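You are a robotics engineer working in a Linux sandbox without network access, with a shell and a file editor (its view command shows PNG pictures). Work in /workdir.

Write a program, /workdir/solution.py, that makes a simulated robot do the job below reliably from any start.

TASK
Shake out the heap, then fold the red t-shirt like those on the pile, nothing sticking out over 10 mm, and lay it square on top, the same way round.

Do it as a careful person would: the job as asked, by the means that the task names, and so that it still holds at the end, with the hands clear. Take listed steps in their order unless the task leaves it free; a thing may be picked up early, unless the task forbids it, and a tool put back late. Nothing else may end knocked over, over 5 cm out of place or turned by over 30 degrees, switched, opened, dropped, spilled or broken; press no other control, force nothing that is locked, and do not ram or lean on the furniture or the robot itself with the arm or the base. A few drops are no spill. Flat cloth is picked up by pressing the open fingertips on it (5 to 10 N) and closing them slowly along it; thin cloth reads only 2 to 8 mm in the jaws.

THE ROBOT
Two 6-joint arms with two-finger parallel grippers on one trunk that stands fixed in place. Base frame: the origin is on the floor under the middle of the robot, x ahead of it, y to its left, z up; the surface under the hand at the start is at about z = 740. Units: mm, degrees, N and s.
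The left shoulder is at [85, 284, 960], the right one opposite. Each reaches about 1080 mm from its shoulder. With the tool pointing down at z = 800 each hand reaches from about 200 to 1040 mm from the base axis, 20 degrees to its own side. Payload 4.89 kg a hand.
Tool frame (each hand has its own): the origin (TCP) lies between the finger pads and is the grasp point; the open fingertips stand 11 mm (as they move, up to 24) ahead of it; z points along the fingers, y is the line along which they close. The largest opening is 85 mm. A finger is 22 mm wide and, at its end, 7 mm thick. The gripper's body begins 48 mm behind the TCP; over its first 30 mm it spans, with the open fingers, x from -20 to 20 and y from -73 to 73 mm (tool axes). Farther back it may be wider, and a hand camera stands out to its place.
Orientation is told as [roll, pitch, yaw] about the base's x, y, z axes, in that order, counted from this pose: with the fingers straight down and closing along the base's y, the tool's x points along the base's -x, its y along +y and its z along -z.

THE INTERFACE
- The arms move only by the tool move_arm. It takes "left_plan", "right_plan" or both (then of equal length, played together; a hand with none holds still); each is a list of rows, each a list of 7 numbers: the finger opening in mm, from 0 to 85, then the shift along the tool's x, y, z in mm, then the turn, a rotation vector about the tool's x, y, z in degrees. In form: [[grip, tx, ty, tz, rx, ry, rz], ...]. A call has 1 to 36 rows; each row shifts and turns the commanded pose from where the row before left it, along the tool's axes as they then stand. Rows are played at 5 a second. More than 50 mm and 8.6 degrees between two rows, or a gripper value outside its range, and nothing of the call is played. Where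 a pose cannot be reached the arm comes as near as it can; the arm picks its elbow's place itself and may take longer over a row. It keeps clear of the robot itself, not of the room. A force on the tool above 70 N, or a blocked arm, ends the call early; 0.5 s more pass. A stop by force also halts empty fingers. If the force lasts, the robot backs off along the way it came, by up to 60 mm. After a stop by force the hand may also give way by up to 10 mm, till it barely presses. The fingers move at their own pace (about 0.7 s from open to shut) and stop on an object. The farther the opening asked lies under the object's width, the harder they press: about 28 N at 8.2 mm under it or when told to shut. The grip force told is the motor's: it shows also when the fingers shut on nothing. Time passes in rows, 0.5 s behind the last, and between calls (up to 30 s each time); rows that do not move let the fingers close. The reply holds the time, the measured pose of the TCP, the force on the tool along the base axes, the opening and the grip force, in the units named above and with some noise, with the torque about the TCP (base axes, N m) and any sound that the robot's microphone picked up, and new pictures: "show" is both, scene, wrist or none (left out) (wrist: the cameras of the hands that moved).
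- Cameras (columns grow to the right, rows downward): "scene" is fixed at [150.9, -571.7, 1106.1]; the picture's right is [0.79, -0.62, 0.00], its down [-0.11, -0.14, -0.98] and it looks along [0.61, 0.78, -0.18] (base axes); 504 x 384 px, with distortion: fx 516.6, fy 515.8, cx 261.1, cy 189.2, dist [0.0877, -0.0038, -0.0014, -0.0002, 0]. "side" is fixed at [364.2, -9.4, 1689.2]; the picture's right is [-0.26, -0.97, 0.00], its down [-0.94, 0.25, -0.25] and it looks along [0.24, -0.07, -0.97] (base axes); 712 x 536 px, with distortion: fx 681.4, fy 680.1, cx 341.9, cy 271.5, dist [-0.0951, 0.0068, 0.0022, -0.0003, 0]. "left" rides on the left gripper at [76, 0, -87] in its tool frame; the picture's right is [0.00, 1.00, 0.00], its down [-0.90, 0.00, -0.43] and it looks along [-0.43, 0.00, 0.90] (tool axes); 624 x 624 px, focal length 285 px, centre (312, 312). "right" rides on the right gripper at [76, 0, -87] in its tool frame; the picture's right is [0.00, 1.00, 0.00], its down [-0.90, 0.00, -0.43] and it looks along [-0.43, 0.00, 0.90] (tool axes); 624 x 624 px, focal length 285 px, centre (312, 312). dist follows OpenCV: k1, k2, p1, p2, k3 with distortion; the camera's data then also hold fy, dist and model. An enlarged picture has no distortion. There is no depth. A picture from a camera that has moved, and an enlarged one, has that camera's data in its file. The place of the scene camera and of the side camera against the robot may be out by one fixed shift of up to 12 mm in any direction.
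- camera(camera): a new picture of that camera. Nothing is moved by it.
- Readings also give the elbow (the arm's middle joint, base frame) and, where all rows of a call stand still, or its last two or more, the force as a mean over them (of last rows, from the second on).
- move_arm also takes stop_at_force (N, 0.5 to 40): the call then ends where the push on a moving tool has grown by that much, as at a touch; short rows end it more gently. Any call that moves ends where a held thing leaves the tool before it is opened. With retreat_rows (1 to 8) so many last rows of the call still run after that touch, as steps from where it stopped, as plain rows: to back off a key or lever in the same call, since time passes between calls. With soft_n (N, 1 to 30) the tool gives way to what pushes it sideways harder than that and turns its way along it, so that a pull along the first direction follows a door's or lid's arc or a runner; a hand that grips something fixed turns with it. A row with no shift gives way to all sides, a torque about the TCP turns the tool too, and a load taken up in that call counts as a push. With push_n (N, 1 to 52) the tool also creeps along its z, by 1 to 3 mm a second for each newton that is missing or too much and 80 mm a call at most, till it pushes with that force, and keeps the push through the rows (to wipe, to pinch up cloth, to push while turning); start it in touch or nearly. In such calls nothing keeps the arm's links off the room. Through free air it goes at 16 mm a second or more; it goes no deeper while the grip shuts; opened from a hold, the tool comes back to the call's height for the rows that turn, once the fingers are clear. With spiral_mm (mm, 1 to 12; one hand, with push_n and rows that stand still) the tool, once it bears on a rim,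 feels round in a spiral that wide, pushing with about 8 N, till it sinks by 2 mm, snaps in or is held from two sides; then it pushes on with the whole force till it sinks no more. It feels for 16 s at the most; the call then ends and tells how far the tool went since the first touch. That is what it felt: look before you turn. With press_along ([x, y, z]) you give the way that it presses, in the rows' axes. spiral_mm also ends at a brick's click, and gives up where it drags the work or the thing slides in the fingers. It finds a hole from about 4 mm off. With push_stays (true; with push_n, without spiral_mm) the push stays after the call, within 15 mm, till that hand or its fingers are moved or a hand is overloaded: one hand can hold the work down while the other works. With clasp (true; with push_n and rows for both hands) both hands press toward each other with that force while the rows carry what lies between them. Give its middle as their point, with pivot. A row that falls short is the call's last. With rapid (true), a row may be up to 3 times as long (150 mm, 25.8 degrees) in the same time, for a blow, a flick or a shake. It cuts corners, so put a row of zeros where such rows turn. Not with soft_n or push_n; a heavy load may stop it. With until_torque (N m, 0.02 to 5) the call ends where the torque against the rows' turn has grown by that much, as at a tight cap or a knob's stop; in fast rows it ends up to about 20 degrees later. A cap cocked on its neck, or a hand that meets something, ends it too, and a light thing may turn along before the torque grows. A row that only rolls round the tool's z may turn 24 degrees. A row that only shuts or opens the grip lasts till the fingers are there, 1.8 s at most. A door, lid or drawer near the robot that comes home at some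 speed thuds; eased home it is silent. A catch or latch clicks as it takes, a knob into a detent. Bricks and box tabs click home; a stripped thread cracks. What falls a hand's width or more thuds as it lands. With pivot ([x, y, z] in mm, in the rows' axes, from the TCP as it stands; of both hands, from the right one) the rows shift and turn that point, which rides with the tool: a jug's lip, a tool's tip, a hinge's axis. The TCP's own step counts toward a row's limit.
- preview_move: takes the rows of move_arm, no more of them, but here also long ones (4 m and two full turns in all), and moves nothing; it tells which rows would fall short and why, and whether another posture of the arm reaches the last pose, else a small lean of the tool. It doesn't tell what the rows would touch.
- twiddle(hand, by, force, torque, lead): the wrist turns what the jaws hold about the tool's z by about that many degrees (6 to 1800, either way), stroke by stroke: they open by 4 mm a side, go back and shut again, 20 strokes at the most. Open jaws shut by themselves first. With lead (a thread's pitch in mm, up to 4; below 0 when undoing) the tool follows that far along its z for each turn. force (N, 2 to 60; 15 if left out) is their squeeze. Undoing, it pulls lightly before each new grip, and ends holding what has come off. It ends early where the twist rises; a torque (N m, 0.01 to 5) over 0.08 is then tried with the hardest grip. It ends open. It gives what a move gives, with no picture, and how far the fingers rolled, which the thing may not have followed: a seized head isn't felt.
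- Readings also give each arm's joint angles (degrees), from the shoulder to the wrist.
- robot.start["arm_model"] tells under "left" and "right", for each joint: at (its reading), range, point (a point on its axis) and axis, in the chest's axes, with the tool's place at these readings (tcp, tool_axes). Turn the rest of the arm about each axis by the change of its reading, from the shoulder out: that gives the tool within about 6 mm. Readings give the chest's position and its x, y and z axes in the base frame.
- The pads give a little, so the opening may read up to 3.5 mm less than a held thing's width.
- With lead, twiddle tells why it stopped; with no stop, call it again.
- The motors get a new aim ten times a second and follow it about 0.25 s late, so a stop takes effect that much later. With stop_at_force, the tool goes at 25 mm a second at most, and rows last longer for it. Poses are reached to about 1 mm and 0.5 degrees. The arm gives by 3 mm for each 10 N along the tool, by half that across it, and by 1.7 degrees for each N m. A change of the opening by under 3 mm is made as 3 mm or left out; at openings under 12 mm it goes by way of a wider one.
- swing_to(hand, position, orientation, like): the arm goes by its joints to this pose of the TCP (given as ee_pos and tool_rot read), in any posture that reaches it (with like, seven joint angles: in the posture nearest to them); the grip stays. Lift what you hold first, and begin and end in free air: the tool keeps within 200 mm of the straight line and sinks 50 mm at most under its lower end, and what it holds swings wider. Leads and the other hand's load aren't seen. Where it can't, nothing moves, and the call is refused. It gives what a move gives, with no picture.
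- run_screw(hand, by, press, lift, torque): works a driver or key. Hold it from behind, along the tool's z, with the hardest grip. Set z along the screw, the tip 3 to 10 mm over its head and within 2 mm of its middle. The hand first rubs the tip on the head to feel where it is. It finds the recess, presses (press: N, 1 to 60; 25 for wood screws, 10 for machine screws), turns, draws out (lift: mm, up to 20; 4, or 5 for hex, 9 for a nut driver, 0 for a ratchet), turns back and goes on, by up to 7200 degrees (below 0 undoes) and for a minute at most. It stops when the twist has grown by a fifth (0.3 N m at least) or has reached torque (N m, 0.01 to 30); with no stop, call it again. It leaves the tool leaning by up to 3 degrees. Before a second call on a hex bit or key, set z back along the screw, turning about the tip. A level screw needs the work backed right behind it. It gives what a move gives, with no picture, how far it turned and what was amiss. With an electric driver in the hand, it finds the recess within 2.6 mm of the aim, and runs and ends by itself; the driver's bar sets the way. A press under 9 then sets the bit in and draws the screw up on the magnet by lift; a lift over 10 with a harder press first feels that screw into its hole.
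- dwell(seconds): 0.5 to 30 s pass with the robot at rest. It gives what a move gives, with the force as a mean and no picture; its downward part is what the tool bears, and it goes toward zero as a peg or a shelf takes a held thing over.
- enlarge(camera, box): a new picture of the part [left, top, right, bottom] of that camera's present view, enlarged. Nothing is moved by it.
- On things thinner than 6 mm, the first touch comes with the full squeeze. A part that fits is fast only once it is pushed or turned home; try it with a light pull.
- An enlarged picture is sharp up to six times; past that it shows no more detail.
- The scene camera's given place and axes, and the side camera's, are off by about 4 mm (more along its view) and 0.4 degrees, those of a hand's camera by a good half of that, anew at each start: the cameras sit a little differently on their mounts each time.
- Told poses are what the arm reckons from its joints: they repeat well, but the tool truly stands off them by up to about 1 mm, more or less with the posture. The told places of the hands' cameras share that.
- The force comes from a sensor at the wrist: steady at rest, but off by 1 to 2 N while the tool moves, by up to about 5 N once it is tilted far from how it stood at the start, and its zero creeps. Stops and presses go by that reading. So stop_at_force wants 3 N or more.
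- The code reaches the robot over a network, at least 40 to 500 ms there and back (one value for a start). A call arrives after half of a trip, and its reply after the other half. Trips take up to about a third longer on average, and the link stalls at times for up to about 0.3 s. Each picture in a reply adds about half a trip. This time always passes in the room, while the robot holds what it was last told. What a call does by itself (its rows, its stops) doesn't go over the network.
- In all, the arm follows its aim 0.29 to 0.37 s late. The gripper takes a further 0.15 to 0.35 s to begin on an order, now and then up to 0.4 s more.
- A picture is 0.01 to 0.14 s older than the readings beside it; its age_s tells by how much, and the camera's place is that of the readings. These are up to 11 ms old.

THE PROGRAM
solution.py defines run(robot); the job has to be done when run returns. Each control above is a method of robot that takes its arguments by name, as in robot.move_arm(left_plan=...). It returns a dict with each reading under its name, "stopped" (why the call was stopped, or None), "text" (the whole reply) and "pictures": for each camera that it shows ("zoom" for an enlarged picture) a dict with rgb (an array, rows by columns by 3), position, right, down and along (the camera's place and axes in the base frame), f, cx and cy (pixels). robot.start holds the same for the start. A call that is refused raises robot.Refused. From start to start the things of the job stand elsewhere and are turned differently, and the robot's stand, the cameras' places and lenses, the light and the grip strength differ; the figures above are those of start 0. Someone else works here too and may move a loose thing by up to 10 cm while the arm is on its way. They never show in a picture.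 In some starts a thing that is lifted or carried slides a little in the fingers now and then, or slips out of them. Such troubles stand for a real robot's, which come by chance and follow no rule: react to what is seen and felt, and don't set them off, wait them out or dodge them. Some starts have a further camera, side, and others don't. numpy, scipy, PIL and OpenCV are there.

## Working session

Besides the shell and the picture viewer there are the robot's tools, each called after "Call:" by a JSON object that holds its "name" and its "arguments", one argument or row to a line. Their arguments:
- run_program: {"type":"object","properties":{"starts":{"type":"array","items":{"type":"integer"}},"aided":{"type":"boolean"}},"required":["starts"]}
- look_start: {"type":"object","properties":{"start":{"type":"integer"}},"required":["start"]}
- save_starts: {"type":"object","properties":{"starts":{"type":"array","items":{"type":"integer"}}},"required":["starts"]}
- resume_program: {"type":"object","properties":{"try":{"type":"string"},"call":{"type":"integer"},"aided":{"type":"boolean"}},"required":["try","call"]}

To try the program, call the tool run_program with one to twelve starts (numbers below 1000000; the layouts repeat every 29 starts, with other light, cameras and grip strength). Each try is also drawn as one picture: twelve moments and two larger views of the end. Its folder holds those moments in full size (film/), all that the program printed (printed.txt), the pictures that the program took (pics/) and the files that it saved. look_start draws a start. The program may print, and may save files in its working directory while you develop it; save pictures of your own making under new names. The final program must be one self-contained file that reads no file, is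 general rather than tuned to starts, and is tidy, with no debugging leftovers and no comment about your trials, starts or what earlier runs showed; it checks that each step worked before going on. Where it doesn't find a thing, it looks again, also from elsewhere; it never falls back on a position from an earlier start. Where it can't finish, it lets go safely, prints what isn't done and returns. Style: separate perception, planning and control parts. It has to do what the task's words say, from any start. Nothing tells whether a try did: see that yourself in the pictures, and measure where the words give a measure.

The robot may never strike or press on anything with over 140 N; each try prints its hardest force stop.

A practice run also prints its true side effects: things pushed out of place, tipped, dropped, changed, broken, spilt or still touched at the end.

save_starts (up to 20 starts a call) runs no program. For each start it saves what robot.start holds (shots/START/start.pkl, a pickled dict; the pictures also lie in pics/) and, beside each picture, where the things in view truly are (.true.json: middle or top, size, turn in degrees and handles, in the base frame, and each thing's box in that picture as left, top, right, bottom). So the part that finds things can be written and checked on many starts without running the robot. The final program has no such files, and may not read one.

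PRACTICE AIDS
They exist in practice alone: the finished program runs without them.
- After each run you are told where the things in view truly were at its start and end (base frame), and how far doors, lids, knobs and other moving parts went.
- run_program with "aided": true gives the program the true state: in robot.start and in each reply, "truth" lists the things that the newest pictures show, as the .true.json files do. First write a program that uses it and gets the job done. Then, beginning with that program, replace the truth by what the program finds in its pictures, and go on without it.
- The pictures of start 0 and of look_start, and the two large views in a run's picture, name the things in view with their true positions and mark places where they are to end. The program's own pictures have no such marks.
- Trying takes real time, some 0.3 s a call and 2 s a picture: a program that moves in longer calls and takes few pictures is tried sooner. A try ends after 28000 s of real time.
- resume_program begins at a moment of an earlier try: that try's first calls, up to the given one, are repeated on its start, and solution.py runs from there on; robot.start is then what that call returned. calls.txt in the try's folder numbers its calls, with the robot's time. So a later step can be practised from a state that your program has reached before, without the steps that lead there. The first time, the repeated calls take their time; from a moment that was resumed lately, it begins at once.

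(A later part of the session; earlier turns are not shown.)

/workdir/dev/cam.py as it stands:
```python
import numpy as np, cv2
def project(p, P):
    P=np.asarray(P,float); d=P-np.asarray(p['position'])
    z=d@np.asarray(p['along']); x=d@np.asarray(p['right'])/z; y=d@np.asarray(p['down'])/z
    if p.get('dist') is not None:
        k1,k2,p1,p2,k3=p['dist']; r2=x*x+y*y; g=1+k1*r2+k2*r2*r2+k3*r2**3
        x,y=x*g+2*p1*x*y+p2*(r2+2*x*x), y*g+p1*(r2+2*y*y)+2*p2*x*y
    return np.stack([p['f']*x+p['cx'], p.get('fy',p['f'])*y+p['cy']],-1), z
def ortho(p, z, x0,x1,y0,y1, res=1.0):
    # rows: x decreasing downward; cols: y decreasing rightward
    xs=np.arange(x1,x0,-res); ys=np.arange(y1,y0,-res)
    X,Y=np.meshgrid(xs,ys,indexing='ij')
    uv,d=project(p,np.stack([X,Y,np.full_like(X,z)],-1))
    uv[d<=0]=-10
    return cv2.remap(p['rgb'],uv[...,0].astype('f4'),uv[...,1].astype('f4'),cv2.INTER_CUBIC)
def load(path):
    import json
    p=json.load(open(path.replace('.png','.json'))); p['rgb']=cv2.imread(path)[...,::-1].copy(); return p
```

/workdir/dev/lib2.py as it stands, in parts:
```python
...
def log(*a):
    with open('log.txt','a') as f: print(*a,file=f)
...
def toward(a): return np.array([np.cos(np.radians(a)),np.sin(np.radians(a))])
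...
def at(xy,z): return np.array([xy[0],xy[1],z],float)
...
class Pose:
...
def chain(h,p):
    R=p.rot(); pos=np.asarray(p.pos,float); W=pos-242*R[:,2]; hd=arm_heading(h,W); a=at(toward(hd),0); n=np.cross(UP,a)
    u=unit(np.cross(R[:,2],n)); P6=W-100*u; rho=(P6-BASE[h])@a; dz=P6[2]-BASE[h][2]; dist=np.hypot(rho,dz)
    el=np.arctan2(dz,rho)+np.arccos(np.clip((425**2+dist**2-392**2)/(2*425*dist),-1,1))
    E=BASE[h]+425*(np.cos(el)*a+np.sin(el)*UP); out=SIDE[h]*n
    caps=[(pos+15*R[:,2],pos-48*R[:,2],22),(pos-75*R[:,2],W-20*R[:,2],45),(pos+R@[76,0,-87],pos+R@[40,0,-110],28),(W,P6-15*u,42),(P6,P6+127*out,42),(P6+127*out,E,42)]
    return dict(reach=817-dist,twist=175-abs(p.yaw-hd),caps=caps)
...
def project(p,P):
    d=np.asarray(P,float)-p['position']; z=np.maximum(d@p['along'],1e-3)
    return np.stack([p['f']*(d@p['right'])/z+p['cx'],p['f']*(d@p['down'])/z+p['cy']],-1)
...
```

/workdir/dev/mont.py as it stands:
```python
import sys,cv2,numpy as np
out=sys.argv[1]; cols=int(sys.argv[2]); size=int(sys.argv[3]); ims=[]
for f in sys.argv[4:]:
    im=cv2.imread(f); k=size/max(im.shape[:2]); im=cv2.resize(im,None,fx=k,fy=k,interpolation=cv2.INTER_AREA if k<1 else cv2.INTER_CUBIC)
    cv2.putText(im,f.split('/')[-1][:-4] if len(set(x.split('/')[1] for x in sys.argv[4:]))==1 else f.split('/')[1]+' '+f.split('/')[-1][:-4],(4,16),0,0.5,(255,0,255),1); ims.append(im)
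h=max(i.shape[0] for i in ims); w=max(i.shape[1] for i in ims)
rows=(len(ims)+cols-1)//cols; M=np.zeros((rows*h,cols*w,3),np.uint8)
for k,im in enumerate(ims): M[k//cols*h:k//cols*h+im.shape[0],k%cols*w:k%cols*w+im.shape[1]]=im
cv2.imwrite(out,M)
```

Call:
{"name": "run_program", "arguments": {
  "starts": [0,1,2,3,4,5,6,7,9,10,12,14],
  "aided": true
}}

```text
start 0: the program ran to its end; ended at 21 s after 65 calls; force stops 0; side effects: none; picture: runs/010_start0/film.png
truly, at the start (base frame, mm): patched red t-shirt middle [722.0, 109.0, 763.0], its own corners (two of the hem, then the upper outer ends) [[643.0, 63.0, 742.0], [728.0, 29.0, 755.0], [802.0, 42.0, 751.0], [658.0, 195.0, 741.0]], the middle of its top edge [835.0, 109.0, 755.0], 24% lying open; short divider middle [545.0, 383.0, 757.0], turned -180.0 degrees; long divider middle [545.0, 418.0, 757.0], turned -180.0 degrees; short divider middle [545.0, 453.0, 757.0], turned -180.0 degrees; divider holder middle [545.0, 453.0, 746.0], turned -90.0 degrees; long divider middle [545.0, 488.0, 757.0], turned -180.0 degrees; folded yellow t-shirt middle [618.0, -203.0, 770.0], turned -73.0 degrees; short divider middle [545.0, 523.0, 757.0], turned -180.0 degrees; green button tube middle [398.0, 487.0, 762.0], turned -90.0 degrees; folded blue t-shirt middle [621.0, -193.0, 750.0], turned -76.0 degrees; pink chalk shaker middle [332.0, 450.0, 760.0], turned -90.0 degrees; blue darning wool middle [332.0, 525.0, 761.0], turned -90.0 degrees; number four slice middle [605.0, -500.0, 749.0], turned -180.0 degrees
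truly, at the end (base frame, mm): patched red t-shirt middle [722.0, 109.0, 763.0], its own corners (two of the hem, then the upper outer ends) [[643.0, 63.0, 742.0], [728.0, 29.0, 755.0], [802.0, 42.0, 751.0], [658.0, 195.0, 741.0]], the middle of its top edge [835.0, 109.0, 755.0], 24% lying open; number four slice middle [605.0, -500.0, 749.0], turned -180.0 degrees; short divider middle [545.0, 383.0, 757.0], turned -180.0 degrees; number three slice middle [605.0, -586.0, 749.0], turned -180.0 degrees; long divider middle [545.0, 418.0, 757.0], turned -180.0 degrees; short divider middle [545.0, 453.0, 757.0], turned -180.0 degrees; divider holder middle [545.0, 453.0, 746.0], turned -90.0 degrees; number two slice middle [725.0, -501.0, 749.0], turned -180.0 degrees; dress form foot middle [655.0, -700.0, 865.0], turned -90.0 degrees; long divider middle [545.0, 488.0, 757.0], turned -180.0 degrees; number eight slice middle [725.0, -583.0, 749.0], turned -180.0 degrees; short divider middle [545.0, 523.0, 757.0], turned -180.0 degrees; green button tube middle [398.0, 487.0, 762.0], turned -90.0 degrees

start 1: the program ran to its end; ended at 11 s after 4 calls; force stops 0; side effects: none; picture: runs/010_start1/film.png
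truly, at the start (base frame, mm): patched red t-shirt middle [745.0, 161.0, 763.0], its own corners (two of the hem, then the upper outer ends) [[659.0, 129.0, 742.0], [737.0, 81.0, 755.0], [812.0, 81.0, 751.0], [696.0, 257.0, 741.0]], the middle of its top edge [856.0, 142.0, 755.0], 24% lying open; short divider middle [595.0, 433.0, 757.0], turned -180.0 degrees; long divider middle [595.0, 468.0, 757.0], turned -180.0 degrees; short divider middle [595.0, 503.0, 757.0], turned -180.0 degrees; long divider middle [595.0, 538.0, 757.0], turned -180.0 degrees; divider holder middle [595.0, 503.0, 746.0], turned -90.0 degrees; short divider middle [595.0, 573.0, 757.0], turned -180.0 degrees; green button tube middle [448.0, 538.0, 762.0], turned -90.0 degrees; pink chalk shaker middle [382.0, 500.0, 760.0], turned -90.0 degrees; blue darning wool middle [382.0, 575.0, 761.0], turned -90.0 degrees; folded yellow t-shirt middle [814.0, -159.0, 770.0], turned -65.0 degrees; leaflet middle [848.0, 725.0, 873.0], turned -90.0 degrees; folded blue t-shirt middle [815.0, -149.0, 750.0], turned -68.0 degrees
truly, at the end (base frame, mm): patched red t-shirt middle [745.0, 161.0, 763.0], its own corners (two of the hem, then the upper outer ends) [[659.0, 129.0, 742.0], [737.0, 81.0, 755.0], [812.0, 81.0, 751.0], [696.0, 257.0, 741.0]], the middle of its top edge [856.0, 142.0, 755.0], 24% lying open; folded yellow t-shirt middle [814.0, -159.0, 770.0], turned -65.0 degrees; folded blue t-shirt middle [815.0, -149.0, 750.0], turned -68.0 degrees; short divider middle [595.0, 433.0, 757.0], turned -180.0 degrees; long divider middle [595.0, 468.0, 757.0], turned -180.0 degrees; number two slice middle [775.0, -451.0, 749.0], turned -180.0 degrees; short divider middle [595.0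, 503.0, 757.0], turned -180.0 degrees; hem plate middle [878.0, -460.0, 744.0], turned 90.0 degrees; divider holder middle [595.0, 503.0, 746.0], turned -90.0 degrees

start 2: the program ran to its end; ended at 8 s after 4 calls; force stops 0; side effects: none; picture: runs/010_start2/film.png
truly, at the start (base frame, mm): patched red t-shirt middle [677.0, -40.0, 763.0], its own corners (two of the hem, then the upper outer ends) [[595.0, -82.0, 742.0], [678.0, -121.0, 755.0], [753.0, -112.0, 751.0], [618.0, 49.0, 741.0]], the middle of its top edge [789.0, -46.0, 755.0], 24% lying open; short divider middle [545.0, 283.0, 757.0], turned -180.0 degrees; long divider middle [545.0, 318.0, 757.0], turned -180.0 degrees; short divider middle [545.0, 353.0, 757.0], turned -180.0 degrees; long divider middle [545.0, 388.0, 757.0], turned -180.0 degrees; divider holder middle [545.0, 353.0, 746.0], turned -90.0 degrees; short divider middle [545.0, 423.0, 757.0], turned -180.0 degrees; folded yellow t-shirt middle [793.0, -260.0, 770.0], turned -117.0 degrees; folded blue t-shirt middle [795.0, -258.0, 750.0], turned -120.0 degrees; green button tube middle [398.0, 388.0, 762.0], turned -90.0 degrees; leaflet middle [798.0, 575.0, 873.0], turned -90.0 degrees; number four slice middle [605.0, -599.0, 749.0], turned -180.0 degrees
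truly, at the end (base frame, mm): patched red t-shirt middle [677.0, -40.0, 763.0], its own corners (two of the hem, then the upper outer ends) [[595.0, -82.0, 742.0], [678.0, -121.0, 755.0], [753.0, -112.0, 751.0], [618.0, 49.0, 741.0]], the middle of its top edge [789.0, -46.0, 755.0], 24% lying open; folded yellow t-shirt middle [793.0, -260.0, 770.0], turned -117.0 degrees; folded blue t-shirt middle [795.0, -258.0, 750.0], turned -120.0 degrees; short divider middle [545.0, 283.0, 757.0], turned -180.0 degrees; long divider middle [545.0, 318.0, 757.0], turned -180.0 degrees; short divider middle [545.0, 353.0, 757.0], turned -180.0 degrees; divider holder middle [545.0, 353.0, 746.0], turned -90.0 degrees; long divider middle [545.0, 388.0, 757.0], turned -180.0 degrees; short divider middle [545.0, 423.0, 757.0], turned -180.0 degrees; green button tube middle [398.0, 388.0, 762.0], turned -90.0 degrees; pink chalk shaker middle [332.0, 350.0, 760.0], turned -90.0 degrees; blue darning wool middle [332.0, 425.0, 761.0], turned -90.0 degrees

start 3: the program ran to its end; ended at 11 s after 4 calls; force stops 0; side effects: none; picture: runs/010_start3/film.png
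truly, at the start (base frame, mm): patched red t-shirt middle [847.0, -238.0, 763.0], its own corners (two of the hem, then the upper outer ends) [[759.0, -261.0, 742.0], [831.0, -317.0, 755.0], [906.0, -324.0, 751.0], [809.0, -138.0, 741.0]], the middle of its top edge [955.0, -268.0, 755.0], 24% lying open; pink chalk shaker middle [532.0, 150.0, 760.0], turned -90.0 degrees; green button tube middle [598.0, 188.0, 762.0], turned -90.0 degrees; blue darning wool middle [532.0, 225.0, 761.0], turned -90.0 degrees; long divider middle [745.0, 118.0, 757.0], turned -180.0 degrees; short divider middle [745.0, 83.0, 757.0], turned -180.0 degrees; short divider middle [745.0, 153.0, 757.0], turned -180.0 degrees; long divider middle [745.0, 188.0, 757.0], turned -180.0 degrees; divider holder middle [745.0, 153.0, 746.0], turned -90.0 degrees; short divider middle [745.0, 223.0, 757.0], turned -180.0 degrees; folded yellow t-shirt middle [738.0, -488.0, 770.0], turned -126.0 degrees; folded blue t-shirt middle [739.0, -484.0, 750.0], turned -128.0 degrees
truly, at the end (base frame, mm): patched red t-shirt middle [847.0, -238.0, 763.0], its own corners (two of the hem, then the upper outer ends) [[759.0, -261.0, 742.0], [831.0, -317.0, 755.0], [906.0, -324.0, 751.0], [809.0, -138.0, 741.0]], the middle of its top edge [955.0, -268.0, 755.0], 24% lying open; folded yellow t-shirt middle [738.0, -488.0, 770.0], turned -126.0 degrees; folded blue t-shirt middle [739.0, -484.0, 750.0], turned -128.0 degrees; blue darning wool middle [532.0, 225.0, 761.0], turned -90.0 degrees; green button tube middle [598.0, 188.0, 762.0], turned -90.0 degrees; pink chalk shaker middle [532.0, 150.0, 760.0], turned -90.0 degrees; short divider middle [745.0, 223.0, 757.0], turned -180.0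 degrees; long divider middle [745.0, 188.0, 757.0], turned -180.0 degrees; short divider middle [745.0, 153.0, 757.0], turned -180.0 degrees; long divider middle [745.0, 118.0, 757.0], turned -180.0 degrees; divider holder middle [745.0, 153.0, 746.0], turned -90.0 degrees; short divider middle [745.0, 83.0, 757.0], turned -180.0 degrees; number four slice middle [805.0, -799.0, 749.0], turned -180.0 degrees

start 4: the program ran to its end; ended at 8 s after 4 calls; force stops 0; side effects: none; picture: runs/010_start4/film.png
truly, at the start (base frame, mm): patched red t-shirt middle [653.0, 1.0, 763.0], its own corners (two of the hem, then the upper outer ends) [[562.0, 13.0, 742.0], [608.0, -66.0, 755.0], [675.0, -100.0, 751.0], [654.0, 109.0, 741.0]], the middle of its top edge [742.0, -67.0, 755.0], 24% lying open; folded yellow t-shirt middle [566.0, -255.0, 770.0], turned -125.0 degrees; folded blue t-shirt middle [567.0, -251.0, 750.0], turned -128.0 degrees; short divider middle [495.0, 283.0, 757.0], turned -180.0 degrees; long divider middle [495.0, 318.0, 757.0], turned -180.0 degrees; short divider middle [495.0, 353.0, 757.0], turned -180.0 degrees; divider holder middle [495.0, 353.0, 746.0], turned -90.0 degrees; number two slice middle [675.0, -601.0, 749.0], turned -180.0 degrees; long divider middle [495.0, 388.0, 757.0], turned -180.0 degrees; hem plate middle [778.0, -610.0, 744.0], turned 90.0 degrees; short divider middle [495.0, 423.0, 757.0], turned -180.0 degrees; number four slice middle [555.0, -599.0, 749.0], turned -180.0 degrees; green button tube middle [348.0, 388.0, 762.0], turned -90.0 degrees; number eight slice middle [675.0, -683.0, 749.0], turned -180.0 degrees; turned stem middle [770.0, -695.0, 756.0], turned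 90.0 degrees
truly, at the end (base frame, mm): patched red t-shirt middle [653.0, 1.0, 763.0], its own corners (two of the hem, then the upper outer ends) [[562.0, 13.0, 742.0], [608.0, -66.0, 755.0], [675.0, -100.0, 751.0], [654.0, 109.0, 741.0]], the middle of its top edge [742.0, -67.0, 755.0], 24% lying open; folded yellow t-shirt middle [566.0, -255.0, 770.0], turned -125.0 degrees; folded blue t-shirt middle [567.0, -251.0, 750.0], turned -128.0 degrees; short divider middle [495.0, 283.0, 757.0], turned -180.0 degrees; long divider middle [495.0, 318.0, 757.0], turned -180.0 degrees; short divider middle [495.0, 353.0, 757.0], turned -180.0 degrees; divider holder middle [495.0, 353.0, 746.0], turned -90.0 degrees; long divider middle [495.0, 388.0, 757.0], turned -180.0 degrees; short divider middle [495.0, 423.0, 757.0], turned -180.0 degrees; green button tube middle [348.0, 388.0, 762.0], turned -90.0 degrees

start 5: the program ran to its end; ended at 12 s after 4 calls; force stops 0; side effects: none; picture: runs/010_start5/film.png
truly, at the start (base frame, mm): patched red t-shirt middle [682.0, -199.0, 763.0], its own corners (two of the hem, then the upper outer ends) [[593.0, -220.0, 742.0], [664.0, -278.0, 755.0], [739.0, -287.0, 751.0], [646.0, -98.0, 741.0]], the middle of its top edge [790.0, -232.0, 755.0], 24% lying open; folded yellow t-shirt middle [817.0, -389.0, 770.0], turned -78.0 degrees; folded blue t-shirt middle [821.0, -379.0, 750.0], turned -81.0 degrees; short divider middle [595.0, 133.0, 757.0], turned -180.0 degrees; pink chalk shaker middle [382.0, 200.0, 760.0], turned -90.0 degrees; long divider middle [595.0, 168.0, 757.0], turned -180.0 degrees; green button tube middle [448.0, 238.0, 762.0], turned -90.0 degrees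; short divider middle [595.0, 203.0, 757.0], turned -180.0 degrees; divider holder middle [595.0, 203.0, 746.0], turned -90.0 degrees; long divider middle [595.0, 238.0, 757.0], turned -180.0 degrees; blue darning wool middle [382.0, 275.0, 761.0], turned -90.0 degrees; short divider middle [595.0, 273.0, 757.0], turned -180.0 degrees
truly, at the end (base frame, mm): patched red t-shirt middle [682.0, -199.0, 763.0], its own corners (two of the hem, then the upper outer ends) [[593.0, -220.0, 742.0], [664.0, -278.0, 755.0], [739.0, -287.0, 751.0], [646.0, -98.0, 741.0]], the middle of its top edge [790.0, -232.0, 755.0], 24% lying open; folded yellow t-shirt middle [817.0, -389.0, 770.0], turned -78.0 degrees; folded blue t-shirt middle [821.0, -379.0, 750.0], turned -81.0 degrees; long divider middle [595.0, 238.0, 757.0], turned -180.0 degrees; short divider middle [595.0, 273.0, 757.0], turned -180.0 degrees; short divider middle [595.0, 203.0, 757.0], turned -180.0 degrees; long divider middle [595.0, 168.0, 757.0], turned -180.0 degrees; green button tube middle [448.0, 238.0, 762.0], turned -90.0 degrees; divider holder middle [595.0, 203.0, 746.0], turned -90.0 degrees; short divider middle [595.0, 133.0, 757.0], turned -180.0 degrees; blue darning wool middle [382.0, 275.0, 761.0], turned -90.0 degrees; pink chalk shaker middle [382.0, 200.0, 760.0], turned -90.0 degrees; leaflet middle [849.0, 425.0, 873.0], turned -90.0 degrees

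start 6: the program ran to its end; ended at 10 s after 4 calls; force stops 0; side effects: none; picture: runs/010_start6/film.png
truly, at the start (base frame, mm): patched red t-shirt middle [777.0, -67.0, 763.0], its own corners (two of the hem, then the upper outer ends) [[686.0, -69.0, 742.0], [744.0, -140.0, 755.0], [815.0, -164.0, 751.0], [763.0, 40.0, 741.0]], the middle of its top edge [876.0, -121.0, 755.0], 24% lying open; folded yellow t-shirt middle [699.0, -337.0, 770.0], turned -102.0 degrees; folded blue t-shirt middle [703.0, -333.0, 750.0], turned -104.0 degrees; short divider middle [645.0, 283.0, 757.0], turned -180.0 degrees; long divider middle [645.0, 318.0, 757.0], turned -180.0 degrees; short divider middle [645.0, 353.0, 757.0], turned -180.0 degrees; divider holder middle [645.0, 353.0, 746.0], turned -90.0 degrees; number four slice middle [705.0, -599.0, 749.0], turned -180.0 degrees; long divider middle [645.0, 388.0, 757.0], turned -180.0 degrees; short divider middle [645.0, 423.0, 757.0], turned -180.0 degrees; green button tube middle [498.0, 388.0, 762.0], turned -90.0 degrees; number two slice middle [825.0, -601.0, 749.0], turned -180.0 degrees; pink chalk shaker middle [432.0, 350.0, 760.0], turned -90.0 degrees; blue darning wool middle [432.0, 425.0, 761.0], turned -90.0 degrees; number three slice middle [705.0, -685.0, 749.0], turned -180.0 degrees
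truly, at the end (base frame, mm): patched red t-shirt middle [777.0, -67.0, 763.0], its own corners (two of the hem, then the upper outer ends) [[686.0, -69.0, 742.0], [744.0, -140.0, 755.0], [815.0, -164.0, 751.0], [763.0, 40.0, 741.0]], the middle of its top edge [876.0, -121.0, 755.0], 24% lying open; folded yellow t-shirt middle [699.0, -337.0, 770.0], turned -102.0 degrees; folded blue t-shirt middle [703.0, -333.0, 750.0], turned -104.0 degrees; short divider middle [645.0, 283.0, 757.0], turned -180.0 degrees; long divider middle [645.0, 318.0, 757.0], turned -180.0 degrees; short divider middle [645.0, 353.0, 757.0], turned -180.0 degrees; green button tube middle [498.0, 388.0, 762.0], turned -90.0 degrees; pink chalk shaker middle [432.0, 350.0, 760.0], turned -90.0 degrees; divider holder middle [645.0, 353.0, 746.0], turned -90.0 degrees; long divider middle [645.0, 388.0, 757.0], turned -180.0 degrees; short divider middle [645.0, 423.0, 757.0], turned -180.0 degrees; blue darning wool middle [432.0, 425.0, 761.0], turned -90.0 degrees; number four slice middle [705.0, -599.0, 749.0], turned -180.0 degrees; number two slice middle [825.0, -601.0, 749.0], turned -180.0 degrees

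start 7: the program ran to its end; ended at 9 s after 4 calls; force stops 0; side effects: none; picture: runs/010_start7/film.png
truly, at the start (base frame, mm): patched red t-shirt middle [717.0, -62.0, 763.0], its own corners (two of the hem, then the upper outer ends) [[627.0, -73.0, 742.0], [691.0, -138.0, 755.0], [764.0, -155.0, 751.0], [692.0, 43.0, 741.0]], the middle of its top edge [821.0, -106.0, 755.0], 24% lying open; short divider middle [545.0, 283.0, 757.0], turned -180.0 degrees; long divider middle [545.0, 318.0, 757.0], turned -180.0 degrees; short divider middle [545.0, 353.0, 757.0], turned -180.0 degrees; divider holder middle [545.0, 353.0, 746.0], turned -90.0 degrees; long divider middle [545.0, 388.0, 757.0], turned -180.0 degrees; short divider middle [545.0, 423.0, 757.0], turned -180.0 degrees; green button tube middle [398.0, 387.0, 762.0], turned -90.0 degrees; pink chalk shaker middle [332.0, 350.0, 760.0], turned -90.0 degrees; blue darning wool middle [332.0, 425.0, 761.0], turned -90.0 degrees; folded yellow t-shirt middle [769.0, -291.0, 770.0], turned -59.0 degrees; folded blue t-shirt middle [770.0, -284.0, 750.0], turned -62.0 degrees; leaflet middle [799.0, 575.0, 873.0], turned -90.0 degrees
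truly, at the end (base frame, mm): patched red t-shirt middle [717.0, -62.0, 763.0], its own corners (two of the hem, then the upper outer ends) [[627.0, -73.0, 742.0], [691.0, -138.0, 755.0], [764.0, -155.0, 751.0], [692.0, 43.0, 741.0]], the middle of its top edge [821.0, -106.0, 755.0], 24% lying open; folded yellow t-shirt middle [769.0, -291.0, 770.0], turned -59.0 degrees; folded blue t-shirt middle [770.0, -284.0, 750.0], turned -62.0 degrees; short divider middle [545.0, 283.0, 757.0], turned -180.0 degrees; long divider middle [545.0, 318.0, 757.0], turned -180.0 degrees; short divider middle [545.0, 353.0, 757.0], turned -180.0 degrees; divider holder middle [545.0, 353.0, 746.0], turned -90.0 degrees; long divider middle [545.0, 388.0, 757.0], turned -180.0 degrees; short divider middle [545.0, 423.0, 757.0], turned -180.0 degrees; green button tube middle [398.0, 387.0, 762.0], turned -90.0 degrees; pink chalk shaker middle [332.0, 350.0, 760.0], turned -90.0 degrees; number two slice middle [725.0, -601.0, 749.0], turned -180.0 degrees; blue darning wool middle [332.0, 425.0, 761.0], turned -90.0 degrees

start 9: the program ran to its end; ended at 10 s after 4 calls; force stops 0; side effects: none; picture: runs/010_start9/film.png
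truly, at the start (base frame, mm): patched red t-shirt middle [677.0, 174.0, 763.0], its own corners (two of the hem, then the upper outer ends) [[599.0, 127.0, 742.0], [685.0, 94.0, 755.0], [758.0, 108.0, 751.0], [612.0, 259.0, 741.0]], the middle of its top edge [790.0, 176.0, 755.0], 24% lying open; short divider middle [545.0, 483.0, 757.0], turned -180.0 degrees; long divider middle [545.0, 518.0, 757.0], turned -180.0 degrees; folded yellow t-shirt middle [617.0, -132.0, 770.0], turned -73.0 degrees; short divider middle [545.0, 553.0, 757.0], turned -180.0 degrees; divider holder middle [545.0, 553.0, 746.0], turned -90.0 degrees; folded blue t-shirt middle [620.0, -122.0, 750.0], turned -76.0 degrees; long divider middle [545.0, 588.0, 757.0], turned -180.0 degrees; short divider middle [545.0, 623.0, 757.0], turned -180.0 degrees; green button tube middle [398.0, 587.0, 762.0], turned -90.0 degrees; pink chalk shaker middle [332.0, 550.0, 760.0], turned -90.0 degrees; blue darning wool middle [332.0, 625.0, 761.0], turned -90.0 degrees
truly, at the end (base frame, mm): patched red t-shirt middle [677.0, 174.0, 763.0], its own corners (two of the hem, then the upper outer ends) [[599.0, 127.0, 742.0], [685.0, 94.0, 755.0], [758.0, 108.0, 751.0], [612.0, 259.0, 741.0]], the middle of its top edge [790.0, 176.0, 755.0], 24% lying open; folded yellow t-shirt middle [617.0, -132.0, 770.0], turned -73.0 degrees; folded blue t-shirt middle [620.0, -122.0, 750.0], turned -76.0 degrees; number four slice middle [605.0, -400.0, 749.0], turned -180.0 degrees; short divider middle [545.0, 483.0, 757.0], turned -180.0 degrees; number two slice middle [725.0, -401.0, 749.0], turned -180.0 degrees; long divider middle [545.0, 518.0, 757.0], turned -180.0 degrees

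start 10: the program ran to its end; ended at 10 s after 4 calls; force stops 0; side effects: none; picture: runs/010_start10/film.png
truly, at the start (base frame, mm): patched red t-shirt middle [609.0, -108.0, 763.0], its own corners (two of the hem, then the upper outer ends) [[520.0, -91.0, 742.0], [561.0, -173.0, 755.0], [625.0, -209.0, 751.0], [618.0, -1.0, 741.0]], the middle of its top edge [694.0, -182.0, 755.0], 24% lying open; short divider middle [495.0, 233.0, 757.0], turned -180.0 degrees; long divider middle [495.0, 268.0, 757.0], turned -180.0 degrees; short divider middle [495.0, 303.0, 757.0], turned -180.0 degrees; divider holder middle [495.0, 303.0, 746.0], turned -90.0 degrees; long divider middle [495.0, 338.0, 757.0], turned -180.0 degrees; folded yellow t-shirt middle [714.0, -298.0, 770.0], turned -88.0 degrees; short divider middle [495.0, 373.0, 757.0], turned -180.0 degrees; folded blue t-shirt middle [720.0, -292.0, 750.0], turned -91.0 degrees; green button tube middle [348.0, 338.0, 762.0], turned -90.0 degrees; number four slice middle [555.0, -649.0, 749.0], turned -180.0 degrees; pink chalk shaker middle [282.0, 300.0, 760.0], turned -90.0 degrees; number two slice middle [675.0, -651.0, 749.0], turned -180.0 degrees; blue darning wool middle [282.0, 375.0, 761.0], turned -90.0 degrees; number three slice middle [555.0, -736.0, 749.0], turned -180.0 degrees; hem plate middle [778.0, -660.0, 744.0], turned 90.0 degrees
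truly, at the end (base frame, mm): patched red t-shirt middle [609.0, -108.0, 763.0], its own corners (two of the hem, then the upper outer ends) [[520.0, -91.0, 742.0], [561.0, -173.0, 755.0], [625.0, -209.0, 751.0], [618.0, -1.0, 741.0]], the middle of its top edge [694.0, -182.0, 755.0], 24% lying open; folded yellow t-shirt middle [714.0, -298.0, 770.0], turned -88.0 degrees; folded blue t-shirt middle [720.0, -292.0, 750.0], turned -91.0 degrees; short divider middle [495.0, 233.0, 757.0], turned -180.0 degrees; long divider middle [495.0, 268.0, 757.0], turned -180.0 degrees; short divider middle [495.0, 303.0, 757.0], turned -180.0 degrees; long divider middle [495.0, 338.0, 757.0], turned -180.0 degrees; divider holder middle [495.0, 303.0, 746.0], turned -90.0 degrees; short divider middle [495.0, 373.0, 757.0], turned -180.0 degrees; green button tube middle [348.0, 338.0, 762.0], turned -90.0 degrees; leaflet middle [748.0, 525.0, 873.0], turned -90.0 degrees; pink chalk shaker middle [282.0, 300.0, 760.0], turned -90.0 degrees

start 12: the program ran to its end; ended at 9 s after 4 calls; force stops 0; side effects: none; picture: runs/010_start12/film.png
truly, at the start (base frame, mm): patched red t-shirt middle [606.0, -90.0, 763.0], its own corners (two of the hem, then the upper outer ends) [[521.0, -122.0, 742.0], [599.0, -170.0, 755.0], [674.0, -169.0, 751.0], [556.0, 5.0, 741.0]], the middle of its top edge [717.0, -108.0, 755.0], 24% lying open; folded yellow t-shirt middle [602.0, -345.0, 770.0], turned -61.0 degrees; folded blue t-shirt middle [603.0, -338.0, 750.0], turned -63.0 degrees; short divider middle [495.0, 233.0, 757.0], turned -180.0 degrees; long divider middle [495.0, 268.0, 757.0], turned -180.0 degrees; short divider middle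 [495.0, 303.0, 757.0], turned -180.0 degrees; divider holder middle [495.0, 303.0, 746.0], turned -90.0 degrees; long divider middle [495.0, 338.0, 757.0], turned -180.0 degrees; short divider middle [495.0, 373.0, 757.0], turned -180.0 degrees; number two slice middle [675.0, -651.0, 749.0], turned -180.0 degrees; number four slice middle [555.0, -649.0, 749.0], turned -180.0 degrees; hem plate middle [778.0, -660.0, 744.0], turned 90.0 degrees
truly, at the end (base frame, mm): patched red t-shirt middle [606.0, -90.0, 763.0], its own corners (two of the hem, then the upper outer ends) [[521.0, -122.0, 742.0], [599.0, -170.0, 755.0], [674.0, -169.0, 751.0], [556.0, 5.0, 741.0]], the middle of its top edge [717.0, -108.0, 755.0], 24% lying open; folded yellow t-shirt middle [602.0, -345.0, 770.0], turned -61.0 degrees; folded blue t-shirt middle [603.0, -338.0, 750.0], turned -63.0 degrees; short divider middle [495.0, 233.0, 757.0], turned -180.0 degrees; long divider middle [495.0, 268.0, 757.0], turned -180.0 degrees; short divider middle [495.0, 303.0, 757.0], turned -180.0 degrees; long divider middle [495.0, 338.0, 757.0], turned -180.0 degrees; divider holder middle [495.0, 303.0, 746.0], turned -90.0 degrees; short divider middle [495.0, 373.0, 757.0], turned -180.0 degrees; green button tube middle [348.0, 338.0, 762.0], turned -90.0 degrees; leaflet middle [748.0, 525.0, 873.0], turned -90.0 degrees; number four slice middle [555.0, -649.0, 749.0], turned -180.0 degrees; number two slice middle [675.0, -651.0, 749.0], turned -180.0 degrees; pink chalk shaker middle [282.0, 300.0, 760.0], turned -90.0 degrees

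start 14: the program ran to its end; ended at 8 s after 4 calls; force stops 0; side effects: none; picture: runs/010_start14/film.png
truly, at the start (base frame, mm): patched red t-shirt middle [634.0, -43.0, 763.0], its own corners (two of the hem, then the upper outer ends) [[559.0, -94.0, 742.0], [646.0, -123.0, 755.0], [718.0, -104.0, 751.0], [564.0, 38.0, 741.0]], the middle of its top edge [746.0, -34.0, 755.0], 24% lying open; folded yellow t-shirt middle [754.0, -336.0, 770.0], turned -61.0 degrees; folded blue t-shirt middle [755.0, -328.0, 750.0], turned -63.0 degrees; short divider middle [495.0, 233.0, 757.0], turned -180.0 degrees; long divider middle [495.0, 268.0, 757.0], turned -180.0 degrees; short divider middle [495.0, 303.0, 757.0], turned -180.0 degrees; divider holder middle [495.0, 303.0, 746.0], turned -90.0 degrees; long divider middle [495.0, 338.0, 757.0], turned -180.0 degrees; short divider middle [495.0, 373.0, 757.0], turned -180.0 degrees; green button tube middle [348.0, 338.0, 762.0], turned -90.0 degrees; number four slice middle [555.0, -649.0, 749.0], turned -180.0 degrees; number two slice middle [675.0, -651.0, 749.0], turned -180.0 degrees
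truly, at the end (base frame, mm): patched red t-shirt middle [634.0, -43.0, 763.0], its own corners (two of the hem, then the upper outer ends) [[559.0, -94.0, 742.0], [646.0, -123.0, 755.0], [718.0, -104.0, 751.0], [564.0, 38.0, 741.0]], the middle of its top edge [746.0, -34.0, 755.0], 24% lying open; folded yellow t-shirt middle [754.0, -336.0, 770.0], turned -61.0 degrees; folded blue t-shirt middle [755.0, -328.0, 750.0], turned -63.0 degrees; short divider middle [495.0, 233.0, 757.0], turned -180.0 degrees; long divider middle [495.0, 268.0, 757.0], turned -180.0 degrees; short divider middle [495.0, 303.0, 757.0], turned -180.0 degrees; long divider middle [495.0, 338.0, 757.0], turned -180.0 degrees; divider holder middle [495.0, 303.0, 746.0], turned -90.0 degrees; short divider middle [495.0, 373.0, 757.0], turned -180.0 degrees; green button tube middle [348.0, 338.0, 762.0], turned -90.0 degrees; leaflet middle [748.0, 525.0, 873.0], turned -90.0 degrees
```

```bash
cd /workdir; grep -v "^move\|^{" runs/010_start0/log.txt | cut -c1-260 | head -8; r=runs/010_start; ls ${r}3/pics | grep png | tr '\n' ' '; python3 dev/mont.py dev/a.png 4 400 ${r}3/pics/00[1-4]_*.png ${r}10/pics/00[1-2]_*.png
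```

```text
400 790 0 (0, 0) left hand would fall short: row 12, 13, 14, 15, 16, 17, 18, 19, 20, 21, 22, 23, 24 (row 12: the arm would meet the robot's body; short by 12.0 mm and 0.0 degrees; no clear posture reaches the last pose from here)
400 790 -90 (0, 0) left hand would fall short: row 12, 13, 14, 15, 16, 17, 18, 19, 20, 21, 22, 23, 24 (row 12: the arm would meet the robot's body; short by 12.0 mm and 0.0 degrees; no clear posture reaches the last pose from here)
400 790 0 (-25, 0) left hand would fall short: row 4, 5, 6, 7, 8, 9, 10, 11, 12, 13, 14, 15, 16, 17, 18, 19, 20, 21, 22, 23, 24 (row 4: the arm would meet the robot's body; short by 5.0 mm and 0.0 degrees; no clear posture reaches the last pose from here)
400 790 -90 (-45, 0) left hand would fall short: row 1, 2, 3, 4, 5, 6, 7, 8, 9, 10, 11, 12, 13, 14, 15, 16, 17, 18, 19, 20, 21, 22, 23, 24 (row 1: the arm would meet the robot's body; short by 9.0 mm and 2.0 degrees; no clear posture reaches the last pose from
400 790 0 (0, 45) left hand would fall short: row 17, 18, 19, 20, 21, 22, 23, 24 (row 17: the arm would meet the robot's body; short by 16.0 mm and 0.0 degrees; no clear posture reaches the last pose from here)
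400 950 0 (0, 0) left hand would fall short: row 17, 18, 19, 20, 21, 22, 23, 24 (row 17: the arm would meet the robot's body; short by 18.0 mm and 0.0 degrees; no clear posture reaches the last pose from here)
400 950 -90 (0, 0) left hand would fall short: row 17, 18, 19, 20, 21, 22, 23, 24 (row 17: the arm would meet the robot's body; short by 18.0 mm and 0.0 degrees; no clear posture reaches the last pose from here)
400 950 0 (-25, 0) left hand would fall short: row 10, 11, 12, 13, 14, 15, 16, 17, 18, 19, 20, 21, 22, 23, 24 (row 10: the arm would meet the robot's body; short by 10.0 mm and 0.0 degrees; no clear posture reaches the last pose from here)
000_left.png 000_right.png 000_scene.png 000_side.png 001_left.png 001_right.png 002_left.png 002_right.png 003_left.png 003_right.png 005_left.png 005_right.png 
```

View /workdir/dev/a.png

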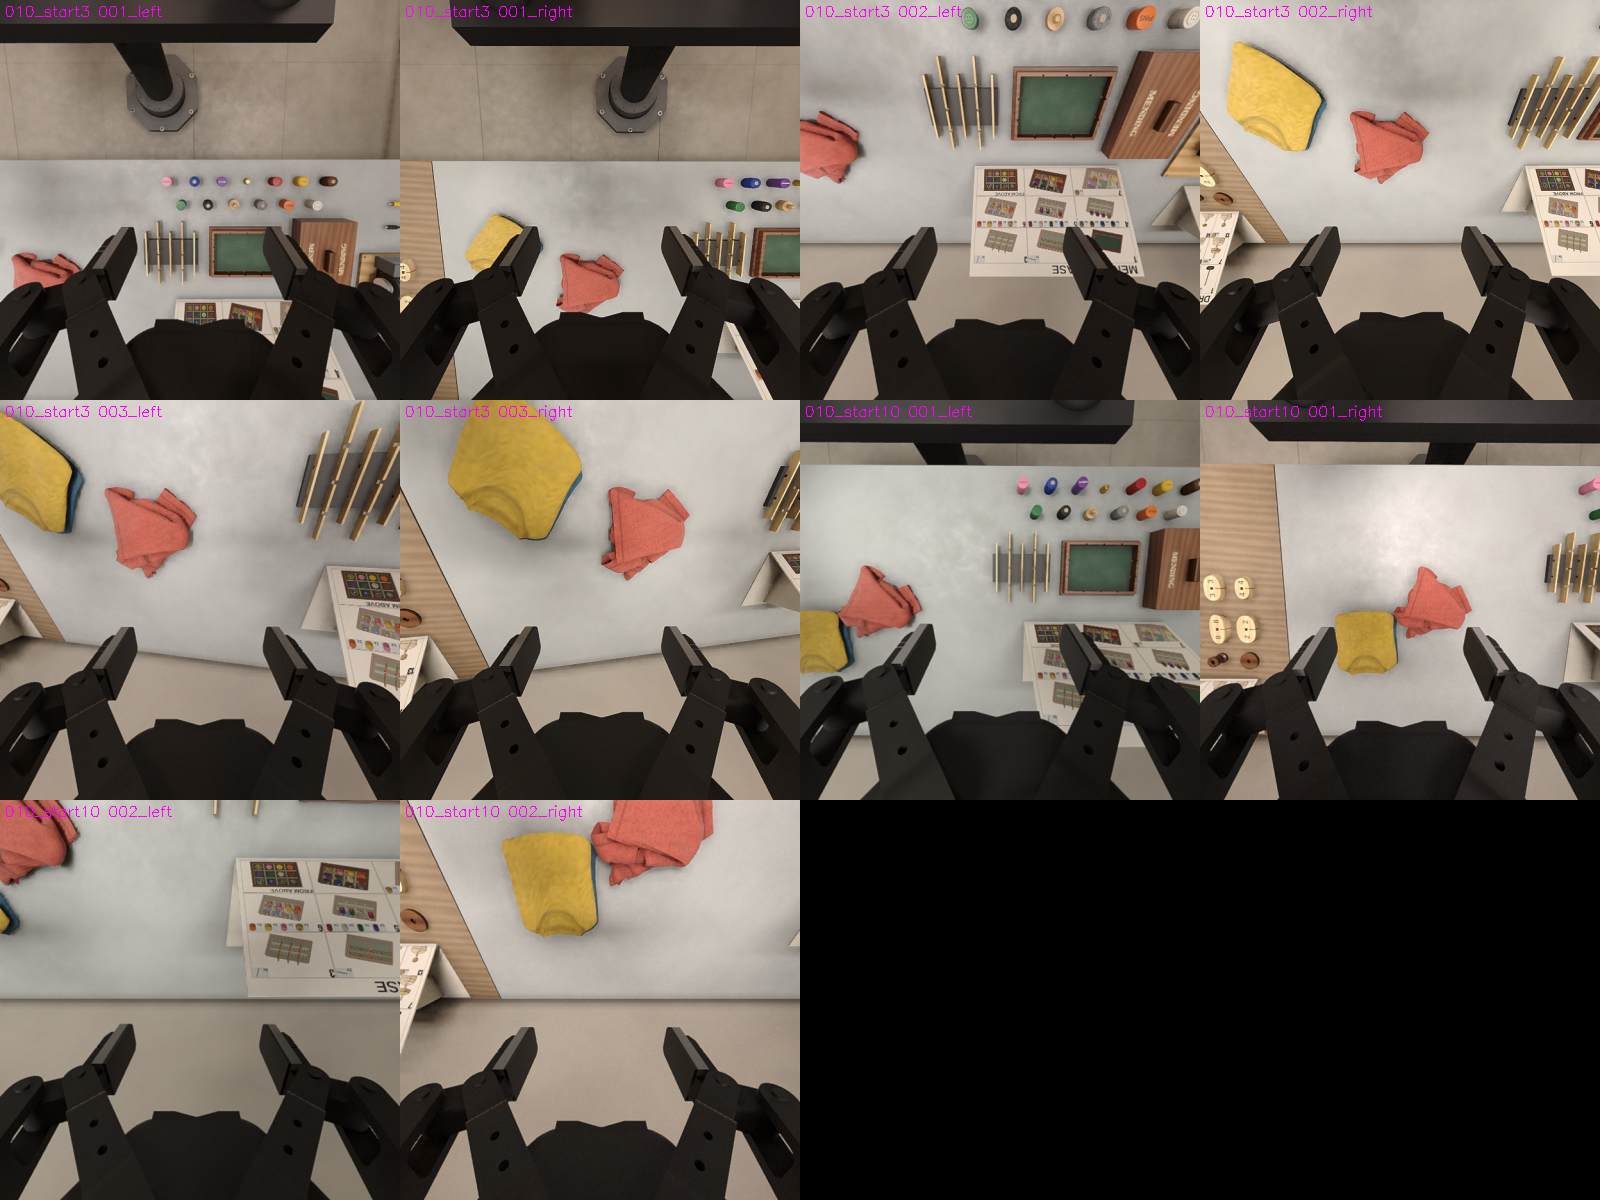

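```bash
cd /workdir; cat > dev/t5.py <<'EOF'
import re,sys; sys.path.insert(0,'dev')
from lib2 import *
for l in open('runs/010_start0/log.txt'):
    m=re.match(r'(-?\d+) (\d+) (-?\d+) \((-?\d+), (-?\d+)\) (.*)',l)
    if not m: continue
    y,z,yaw,lx,ly=map(int,m.groups()[:5]); t=m.group(6)
    k=re.search(r'\(row (\d+): ([^;]*); short by ([\d.]+)',t)
    if not k: print(y,z,yaw,lx,ly,t[:60]); continue
    x=480-15*(int(k.group(1))-1)+float(k.group(3))
    c=chain('left',Pose(at([x,y],z),yaw,(lx,ly)))['caps']
    W,P6=c[3][0],c[4][0]; P5=c[4][1]
    print(y,z,yaw,lx,ly,k.group(2)[-14:],'x',round(x),'W',W.round(),'P6',P6.round(),'P5',P5.round())
EOF
python3 dev/t5.py
```

```text
400 790 0 0 0 e robot's body x 327 W [ 327.  400. 1032.] P6 [ 237.  357. 1032.] P5 [ 182.  471. 1032.]
400 790 -90 0 0 e robot's body x 327 W [ 327.  400. 1032.] P6 [ 237.  357. 1032.] P5 [ 182.  471. 1032.]
400 790 0 -25 0 e robot's body x 440 W [ 338.  400. 1009.] P6 [254. 362. 970.] P5 [201. 477. 970.]
400 790 -90 -45 0 e robot's body x 489 W [318. 400. 961.] P6 [251. 366. 895.] P5 [194. 480. 895.]
400 790 0 0 45 e robot's body x 256 W [256. 571. 961.] P6 [ 232.  503. 1030.] P5 [ 112.  545. 1030.]
400 950 0 0 0 e robot's body x 258 W [ 258.  400. 1192.] P6 [ 178.  340. 1192.] P5 [ 102.  442. 1192.]
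400 950 -90 0 0 e robot's body x 258 W [ 258.  400. 1192.] P6 [ 178.  340. 1192.] P5 [ 102.  442. 1192.]
400 950 0 -25 0 e robot's body x 355 W [ 253.  400. 1169.] P6 [ 179.  342. 1135.] P5 [ 101.  443. 1135.]
400 950 -90 -45 0 e robot's body x 464 W [ 293.  400. 1121.] P6 [ 227.  362. 1056.] P5 [ 164.  472. 1056.]
400 950 0 0 45 e robot's body x 278 W [ 278.  571. 1121.] P6 [ 247.  504. 1188.] P5 [ 132.  557. 1188.]
400 1200 0 0 0 e robot's body x 226 W [ 226.  400. 1442.] P6 [ 157.  328. 1442.] P5 [  65.  415. 1442.]
400 1200 -90 0 0 e robot's body x 226 W [ 226.  400. 1442.] P6 [ 157.  328. 1442.] P5 [  65.  415. 1442.]
400 1200 0 -25 0 e robot's body x 344 W [ 242.  400. 1419.] P6 [ 170.  338. 1386.] P5 [  87.  434. 1386.]
400 1200 -90 -45 0 e robot's body x 417 W [ 246.  400. 1371.] P6 [ 185.  349. 1310.] P5 [ 104.  447. 1310.]
400 1200 0 0 45 every row is in reach
200 790 0 0 0 e robot's body x 210 W [ 210.  200. 1032.] P6 [ 120.  243. 1032.] P5 [ 174.  358. 1032.]
200 790 -90 0 0 e robot's body x 220 W [ 220.  200. 1032.] P6 [ 129.  241. 1032.] P5 [ 182.  357. 1032.]
200 790 0 -25 0 e robot's body x 331 W [ 229.  200. 1009.] P6 [144. 237. 970.] P5 [195. 353. 970.]
200 790 -90 -45 0 e robot's body x 365 W [194. 200. 961.] P6 [127. 234. 895.] P5 [186. 347. 895.]
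200 790 0 0 45 e robot's body x 333 W [333. 371. 961.] P6 [243. 341. 992.] P5 [202. 461. 992.]
200 950 0 0 0 every row is in reach
200 950 -90 0 0 every row is in reach
200 950 0 -25 0 every row is in reach
200 950 -90 -45 0 e robot's body x 305 W [ 134.  200. 1121.] P6 [  71.  246. 1058.] P5 [ 146.  348. 1058.]
200 950 0 0 45 e robot's body x 274 W [ 274.  371. 1121.] P6 [ 190.  332. 1160.] P5 [ 137.  448. 1160.]
200 1200 0 0 0 every row is in reach
200 1200 -90 0 0 every row is in reach
200 1200 0 -25 0 every row is in reach
200 1200 -90 -45 0 every row is in reach
200 1200 0 0 45 e robot's body x 212 W [ 212.  371. 1371.] P6 [ 147.  318. 1425.] P5 [  66.  416. 1425.]
0 790 0 0 0 e robot's body x 175 W [ 175.    0. 1032.] P6 [ 120.   84. 1032.] P5 [ 226.  153. 1032.]
0 790 -90 0 0 e robot's body x 220 W [ 220.    0. 1032.] P6 [ 158.   79. 1032.] P5 [ 258.  157. 1032.]
0 790 0 -25 0 e robot's body x 180 W [  78.    0. 1009.] P6 [ 42.  92. 993.] P5 [161. 138. 993.]
0 790 -90 -45 0 e robot's body x 269 W [ 98.   0. 961.] P6 [ 61.  85. 924.] P5 [177. 136. 924.]
0 790 0 0 45 e robot's body x 180 W [180. 171. 961.] P6 [109. 221. 911.] P5 [183. 325. 911.]
0 950 0 0 0 every row is in reach
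0 950 -90 0 0 every row is in reach
0 950 0 -25 0 every row is in reach
0 950 -90 -45 0 e robot's body x 175 W [   4.    0. 1121.] P6 [ -15.   97. 1103.] P5 [ 110.  120. 1103.]
0 950 0 0 45 every row is in reach
0 1200 0 0 0 every row is in reach
0 1200 -90 0 0 every row is in reach
0 1200 0 -25 0 every row is in reach
0 1200 -90 -45 0 e robot's body x 174 W [   3.    0. 1371.] P6 [ -15.   97. 1353.] P5 [ 109.  120. 1353.]
0 1200 0 0 45 every row is in reach
-150 790 0 0 0 e robot's body x 174 W [ 174. -150. 1032.] P6 [ 132.  -59. 1032.] P5 [ 248.   -6. 1032.]
-150 790 -90 0 0 e robot's body x 219 W [ 219. -150. 1032.] P6 [ 171.  -62. 1032.] P5 [ 2.820e+02 -1.000e+00  1.032e+03]
-150 790 0 -25 0 e robot's body x 180 W [  78. -150. 1009.] P6 [ 51. -54. 997.] P5 [174. -21. 997.]
-150 790 -90 -45 0 e robot's body x 269 W [  98. -150.  961.] P6 [ 69. -59. 933.] P5 [190. -21. 933.]
-150 790 0 0 45 e robot's body x 180 W [180.  21. 961.] P6 [135.  84. 898.] P5 [238. 158. 898.]
-150 950 0 0 0  the other arm x 179 W [ 179. -150. 1192.] P6 [ 137.  -59. 1192.] P5 [ 252.   -6. 1192.]
-150 950 -90 0 0 every row is in reach
-150 950 0 -25 0  the other arm x 206 W [ 104. -150. 1169.] P6 [  73.  -56. 1155.] P5 [ 194.  -17. 1155.]
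-150 950 -90 -45 0 e robot's body x 164 W [  -7. -150. 1121.] P6 [ -19.  -51. 1109.] P5 [ 107.  -36. 1109.]
-150 950 0 0 45 every row is in reach
-150 1200 0 0 0  the other arm x 159 W [ 159. -150. 1442.] P6 [ 120.  -58. 1442.] P5 [ 236.   -8. 1442.]
-150 1200 -90 0 0  the other arm x 166 W [ 166. -150. 1442.] P6 [ 125.  -59. 1442.] P5 [ 242.   -7. 1442.]
-150 1200 0 -25 0  the other arm x 237 W [ 135. -150. 1419.] P6 [  99.  -58. 1403.] P5 [ 218.  -12. 1403.]
-150 1200 -90 -45 0  the other arm x 338 W [ 167. -150. 1371.] P6 [ 129.  -65. 1333.] P5 [ 245.  -14. 1333.]
-150 1200 0 0 45 every row is in reach
```

```bash
cd /workdir; cat > dev/t6.py <<'EOF'
import sys,glob,json; sys.path.insert(0,'dev')
from cam import *
from lib2 import toward
ims=[]
for s in (0,1,2,3,4,5,6,7,9,10,12,14):
    T={}
    for f in glob.glob(f'shots/{s}/pics/*.true.json'):
        for t in json.load(open(f))['things']: T[t['name']]=t
    y=T['folded yellow t-shirt']; c=np.array(y['centre'][:2]); u=toward(y['yaw']+90); v=toward(y['yaw']+180)
    fs=sorted(glob.glob(f'runs/010_start{s}/pics/*_right.png')); p=load(fs[-1])
    a,b=np.meshgrid(np.arange(130,-130,-.8),np.arange(130,-130,-.8),indexing='ij')
    P=c+a[...,None]*u+b[...,None]*v; uv,_=project(p,np.dstack([P,np.full_like(a,772)]))
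    im=cv2.remap(p['rgb'],uv[...,0].astype('f4'),uv[...,1].astype('f4'),cv2.INTER_CUBIC)[...,::-1].copy()
    cv2.rectangle(im,(int(40/.8),int(30.5/.8)),(int(220/.8),int(229.5/.8)),(255,0,255),1); ims.append(im)
    col=lambda P:(lambda uv:np.median(p2['rgb'][int(uv[1])-3:int(uv[1])+4,int(uv[0])-3:int(uv[0])+4].reshape(-1,3),0))(project(p2,np.array(P,float))[0])
    p2=load(f'runs/010_start{s}/pics/001_left.png'); h=T['divider holder']['centre']
    try:
        tb=col([h[0]-100,h[1]-200,740]); o=[tb,(col([h[0]-50,h[1]+400,790])/tb).round(2)]
        p2=load(f'runs/010_start{s}/pics/001_right.png'); tb=col([h[0]-180,h[1]-400,740]); o+=[tb,(col([h[0]-150,h[1]-900,740])/tb).round(2)]
        p2=load(f'runs/010_start{s}/pics/003_right.png'); r=T['patched red t-shirt']['centre']; tb=col([r[0]-30,r[1]+150,740]); o+=[(col([r[0],r[1],790])/tb).round(2)]
        p2=p; tb=col([*(c-130*u),740]); o+=[(col([*c,780])/tb).round(2)]
        print(s,*o)
    except Exception as e: print(s,e)
cv2.imwrite('dev/a.png',np.vstack([np.hstack(ims[i:i+4]) for i in (0,4,8)]))
EOF
python3 dev/t6.py 2>&1 | grep -v Warn
```

```text
  return _methods._mean(a, axis=axis, dtype=dtype,
  ret = um.true_divide(
0 [226. 214. 197.] [nan nan nan] [211. 202. 188.] [0.74 0.63 0.53] [1.06 0.57 0.5 ] [1.06 0.88 0.4 ]
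1 [Errno 2] No such file or directory: 'runs/010_start1/pics/003_right.json'
2 [240. 240. 234.] [0.57 0.38 0.28] [192. 201. 201.] [0.72 0.62 0.52] [1.05 0.56 0.5 ] [0.9  0.75 0.34]
3 [175. 169. 162.] [0.82 0.59 0.45] [168. 163. 155.] [1.02 0.88 0.74] [1.03 0.55 0.48] [0.88 0.73 0.29]
4 [240. 220. 199.] [0.56 0.36 0.25] [247. 247. 236.] [0.71 0.61 0.5 ] [1.03 0.56 0.48] [0.93 0.78 0.35]
5 [Errno 2] No such file or directory: 'runs/010_start5/pics/003_right.json'
6 [236. 236. 234.] [0.67 0.47 0.35] [255. 251. 243.] [0.69 0.59 0.5 ] [1.06 0.58 0.53] [0.9  0.75 0.36]
7 [222. 212. 208.] [0.73 0.5  0.37] [199. 210. 218.] [0.76 0.65 0.56] [1.04 0.56 0.51] [1.02 0.85 0.41]
9 [193. 192. 197.] [nan nan nan] [255. 254. 255.] [0.84 0.72 0.63] [1.04 0.56 0.51] [1.   0.83 0.41]
10 [202. 200. 192.] [0.61 0.41 0.3 ] [236. 228. 220.] [0.76 0.65 0.54] [1.06 0.58 0.52] [0.91 0.76 0.34]
12 [214. 215. 205.] [0.88 0.64 0.48] [238. 235. 221.] [0.72 0.62 0.51] [1.02 0.55 0.48] [1.19 0.99 0.44]
14 [240. 232. 216.] [0.6  0.42 0.3 ] [240. 234. 224.] [0.7 0.6 0.5] [1.04 0.57 0.5 ] [1.03 0.86 0.39]
```

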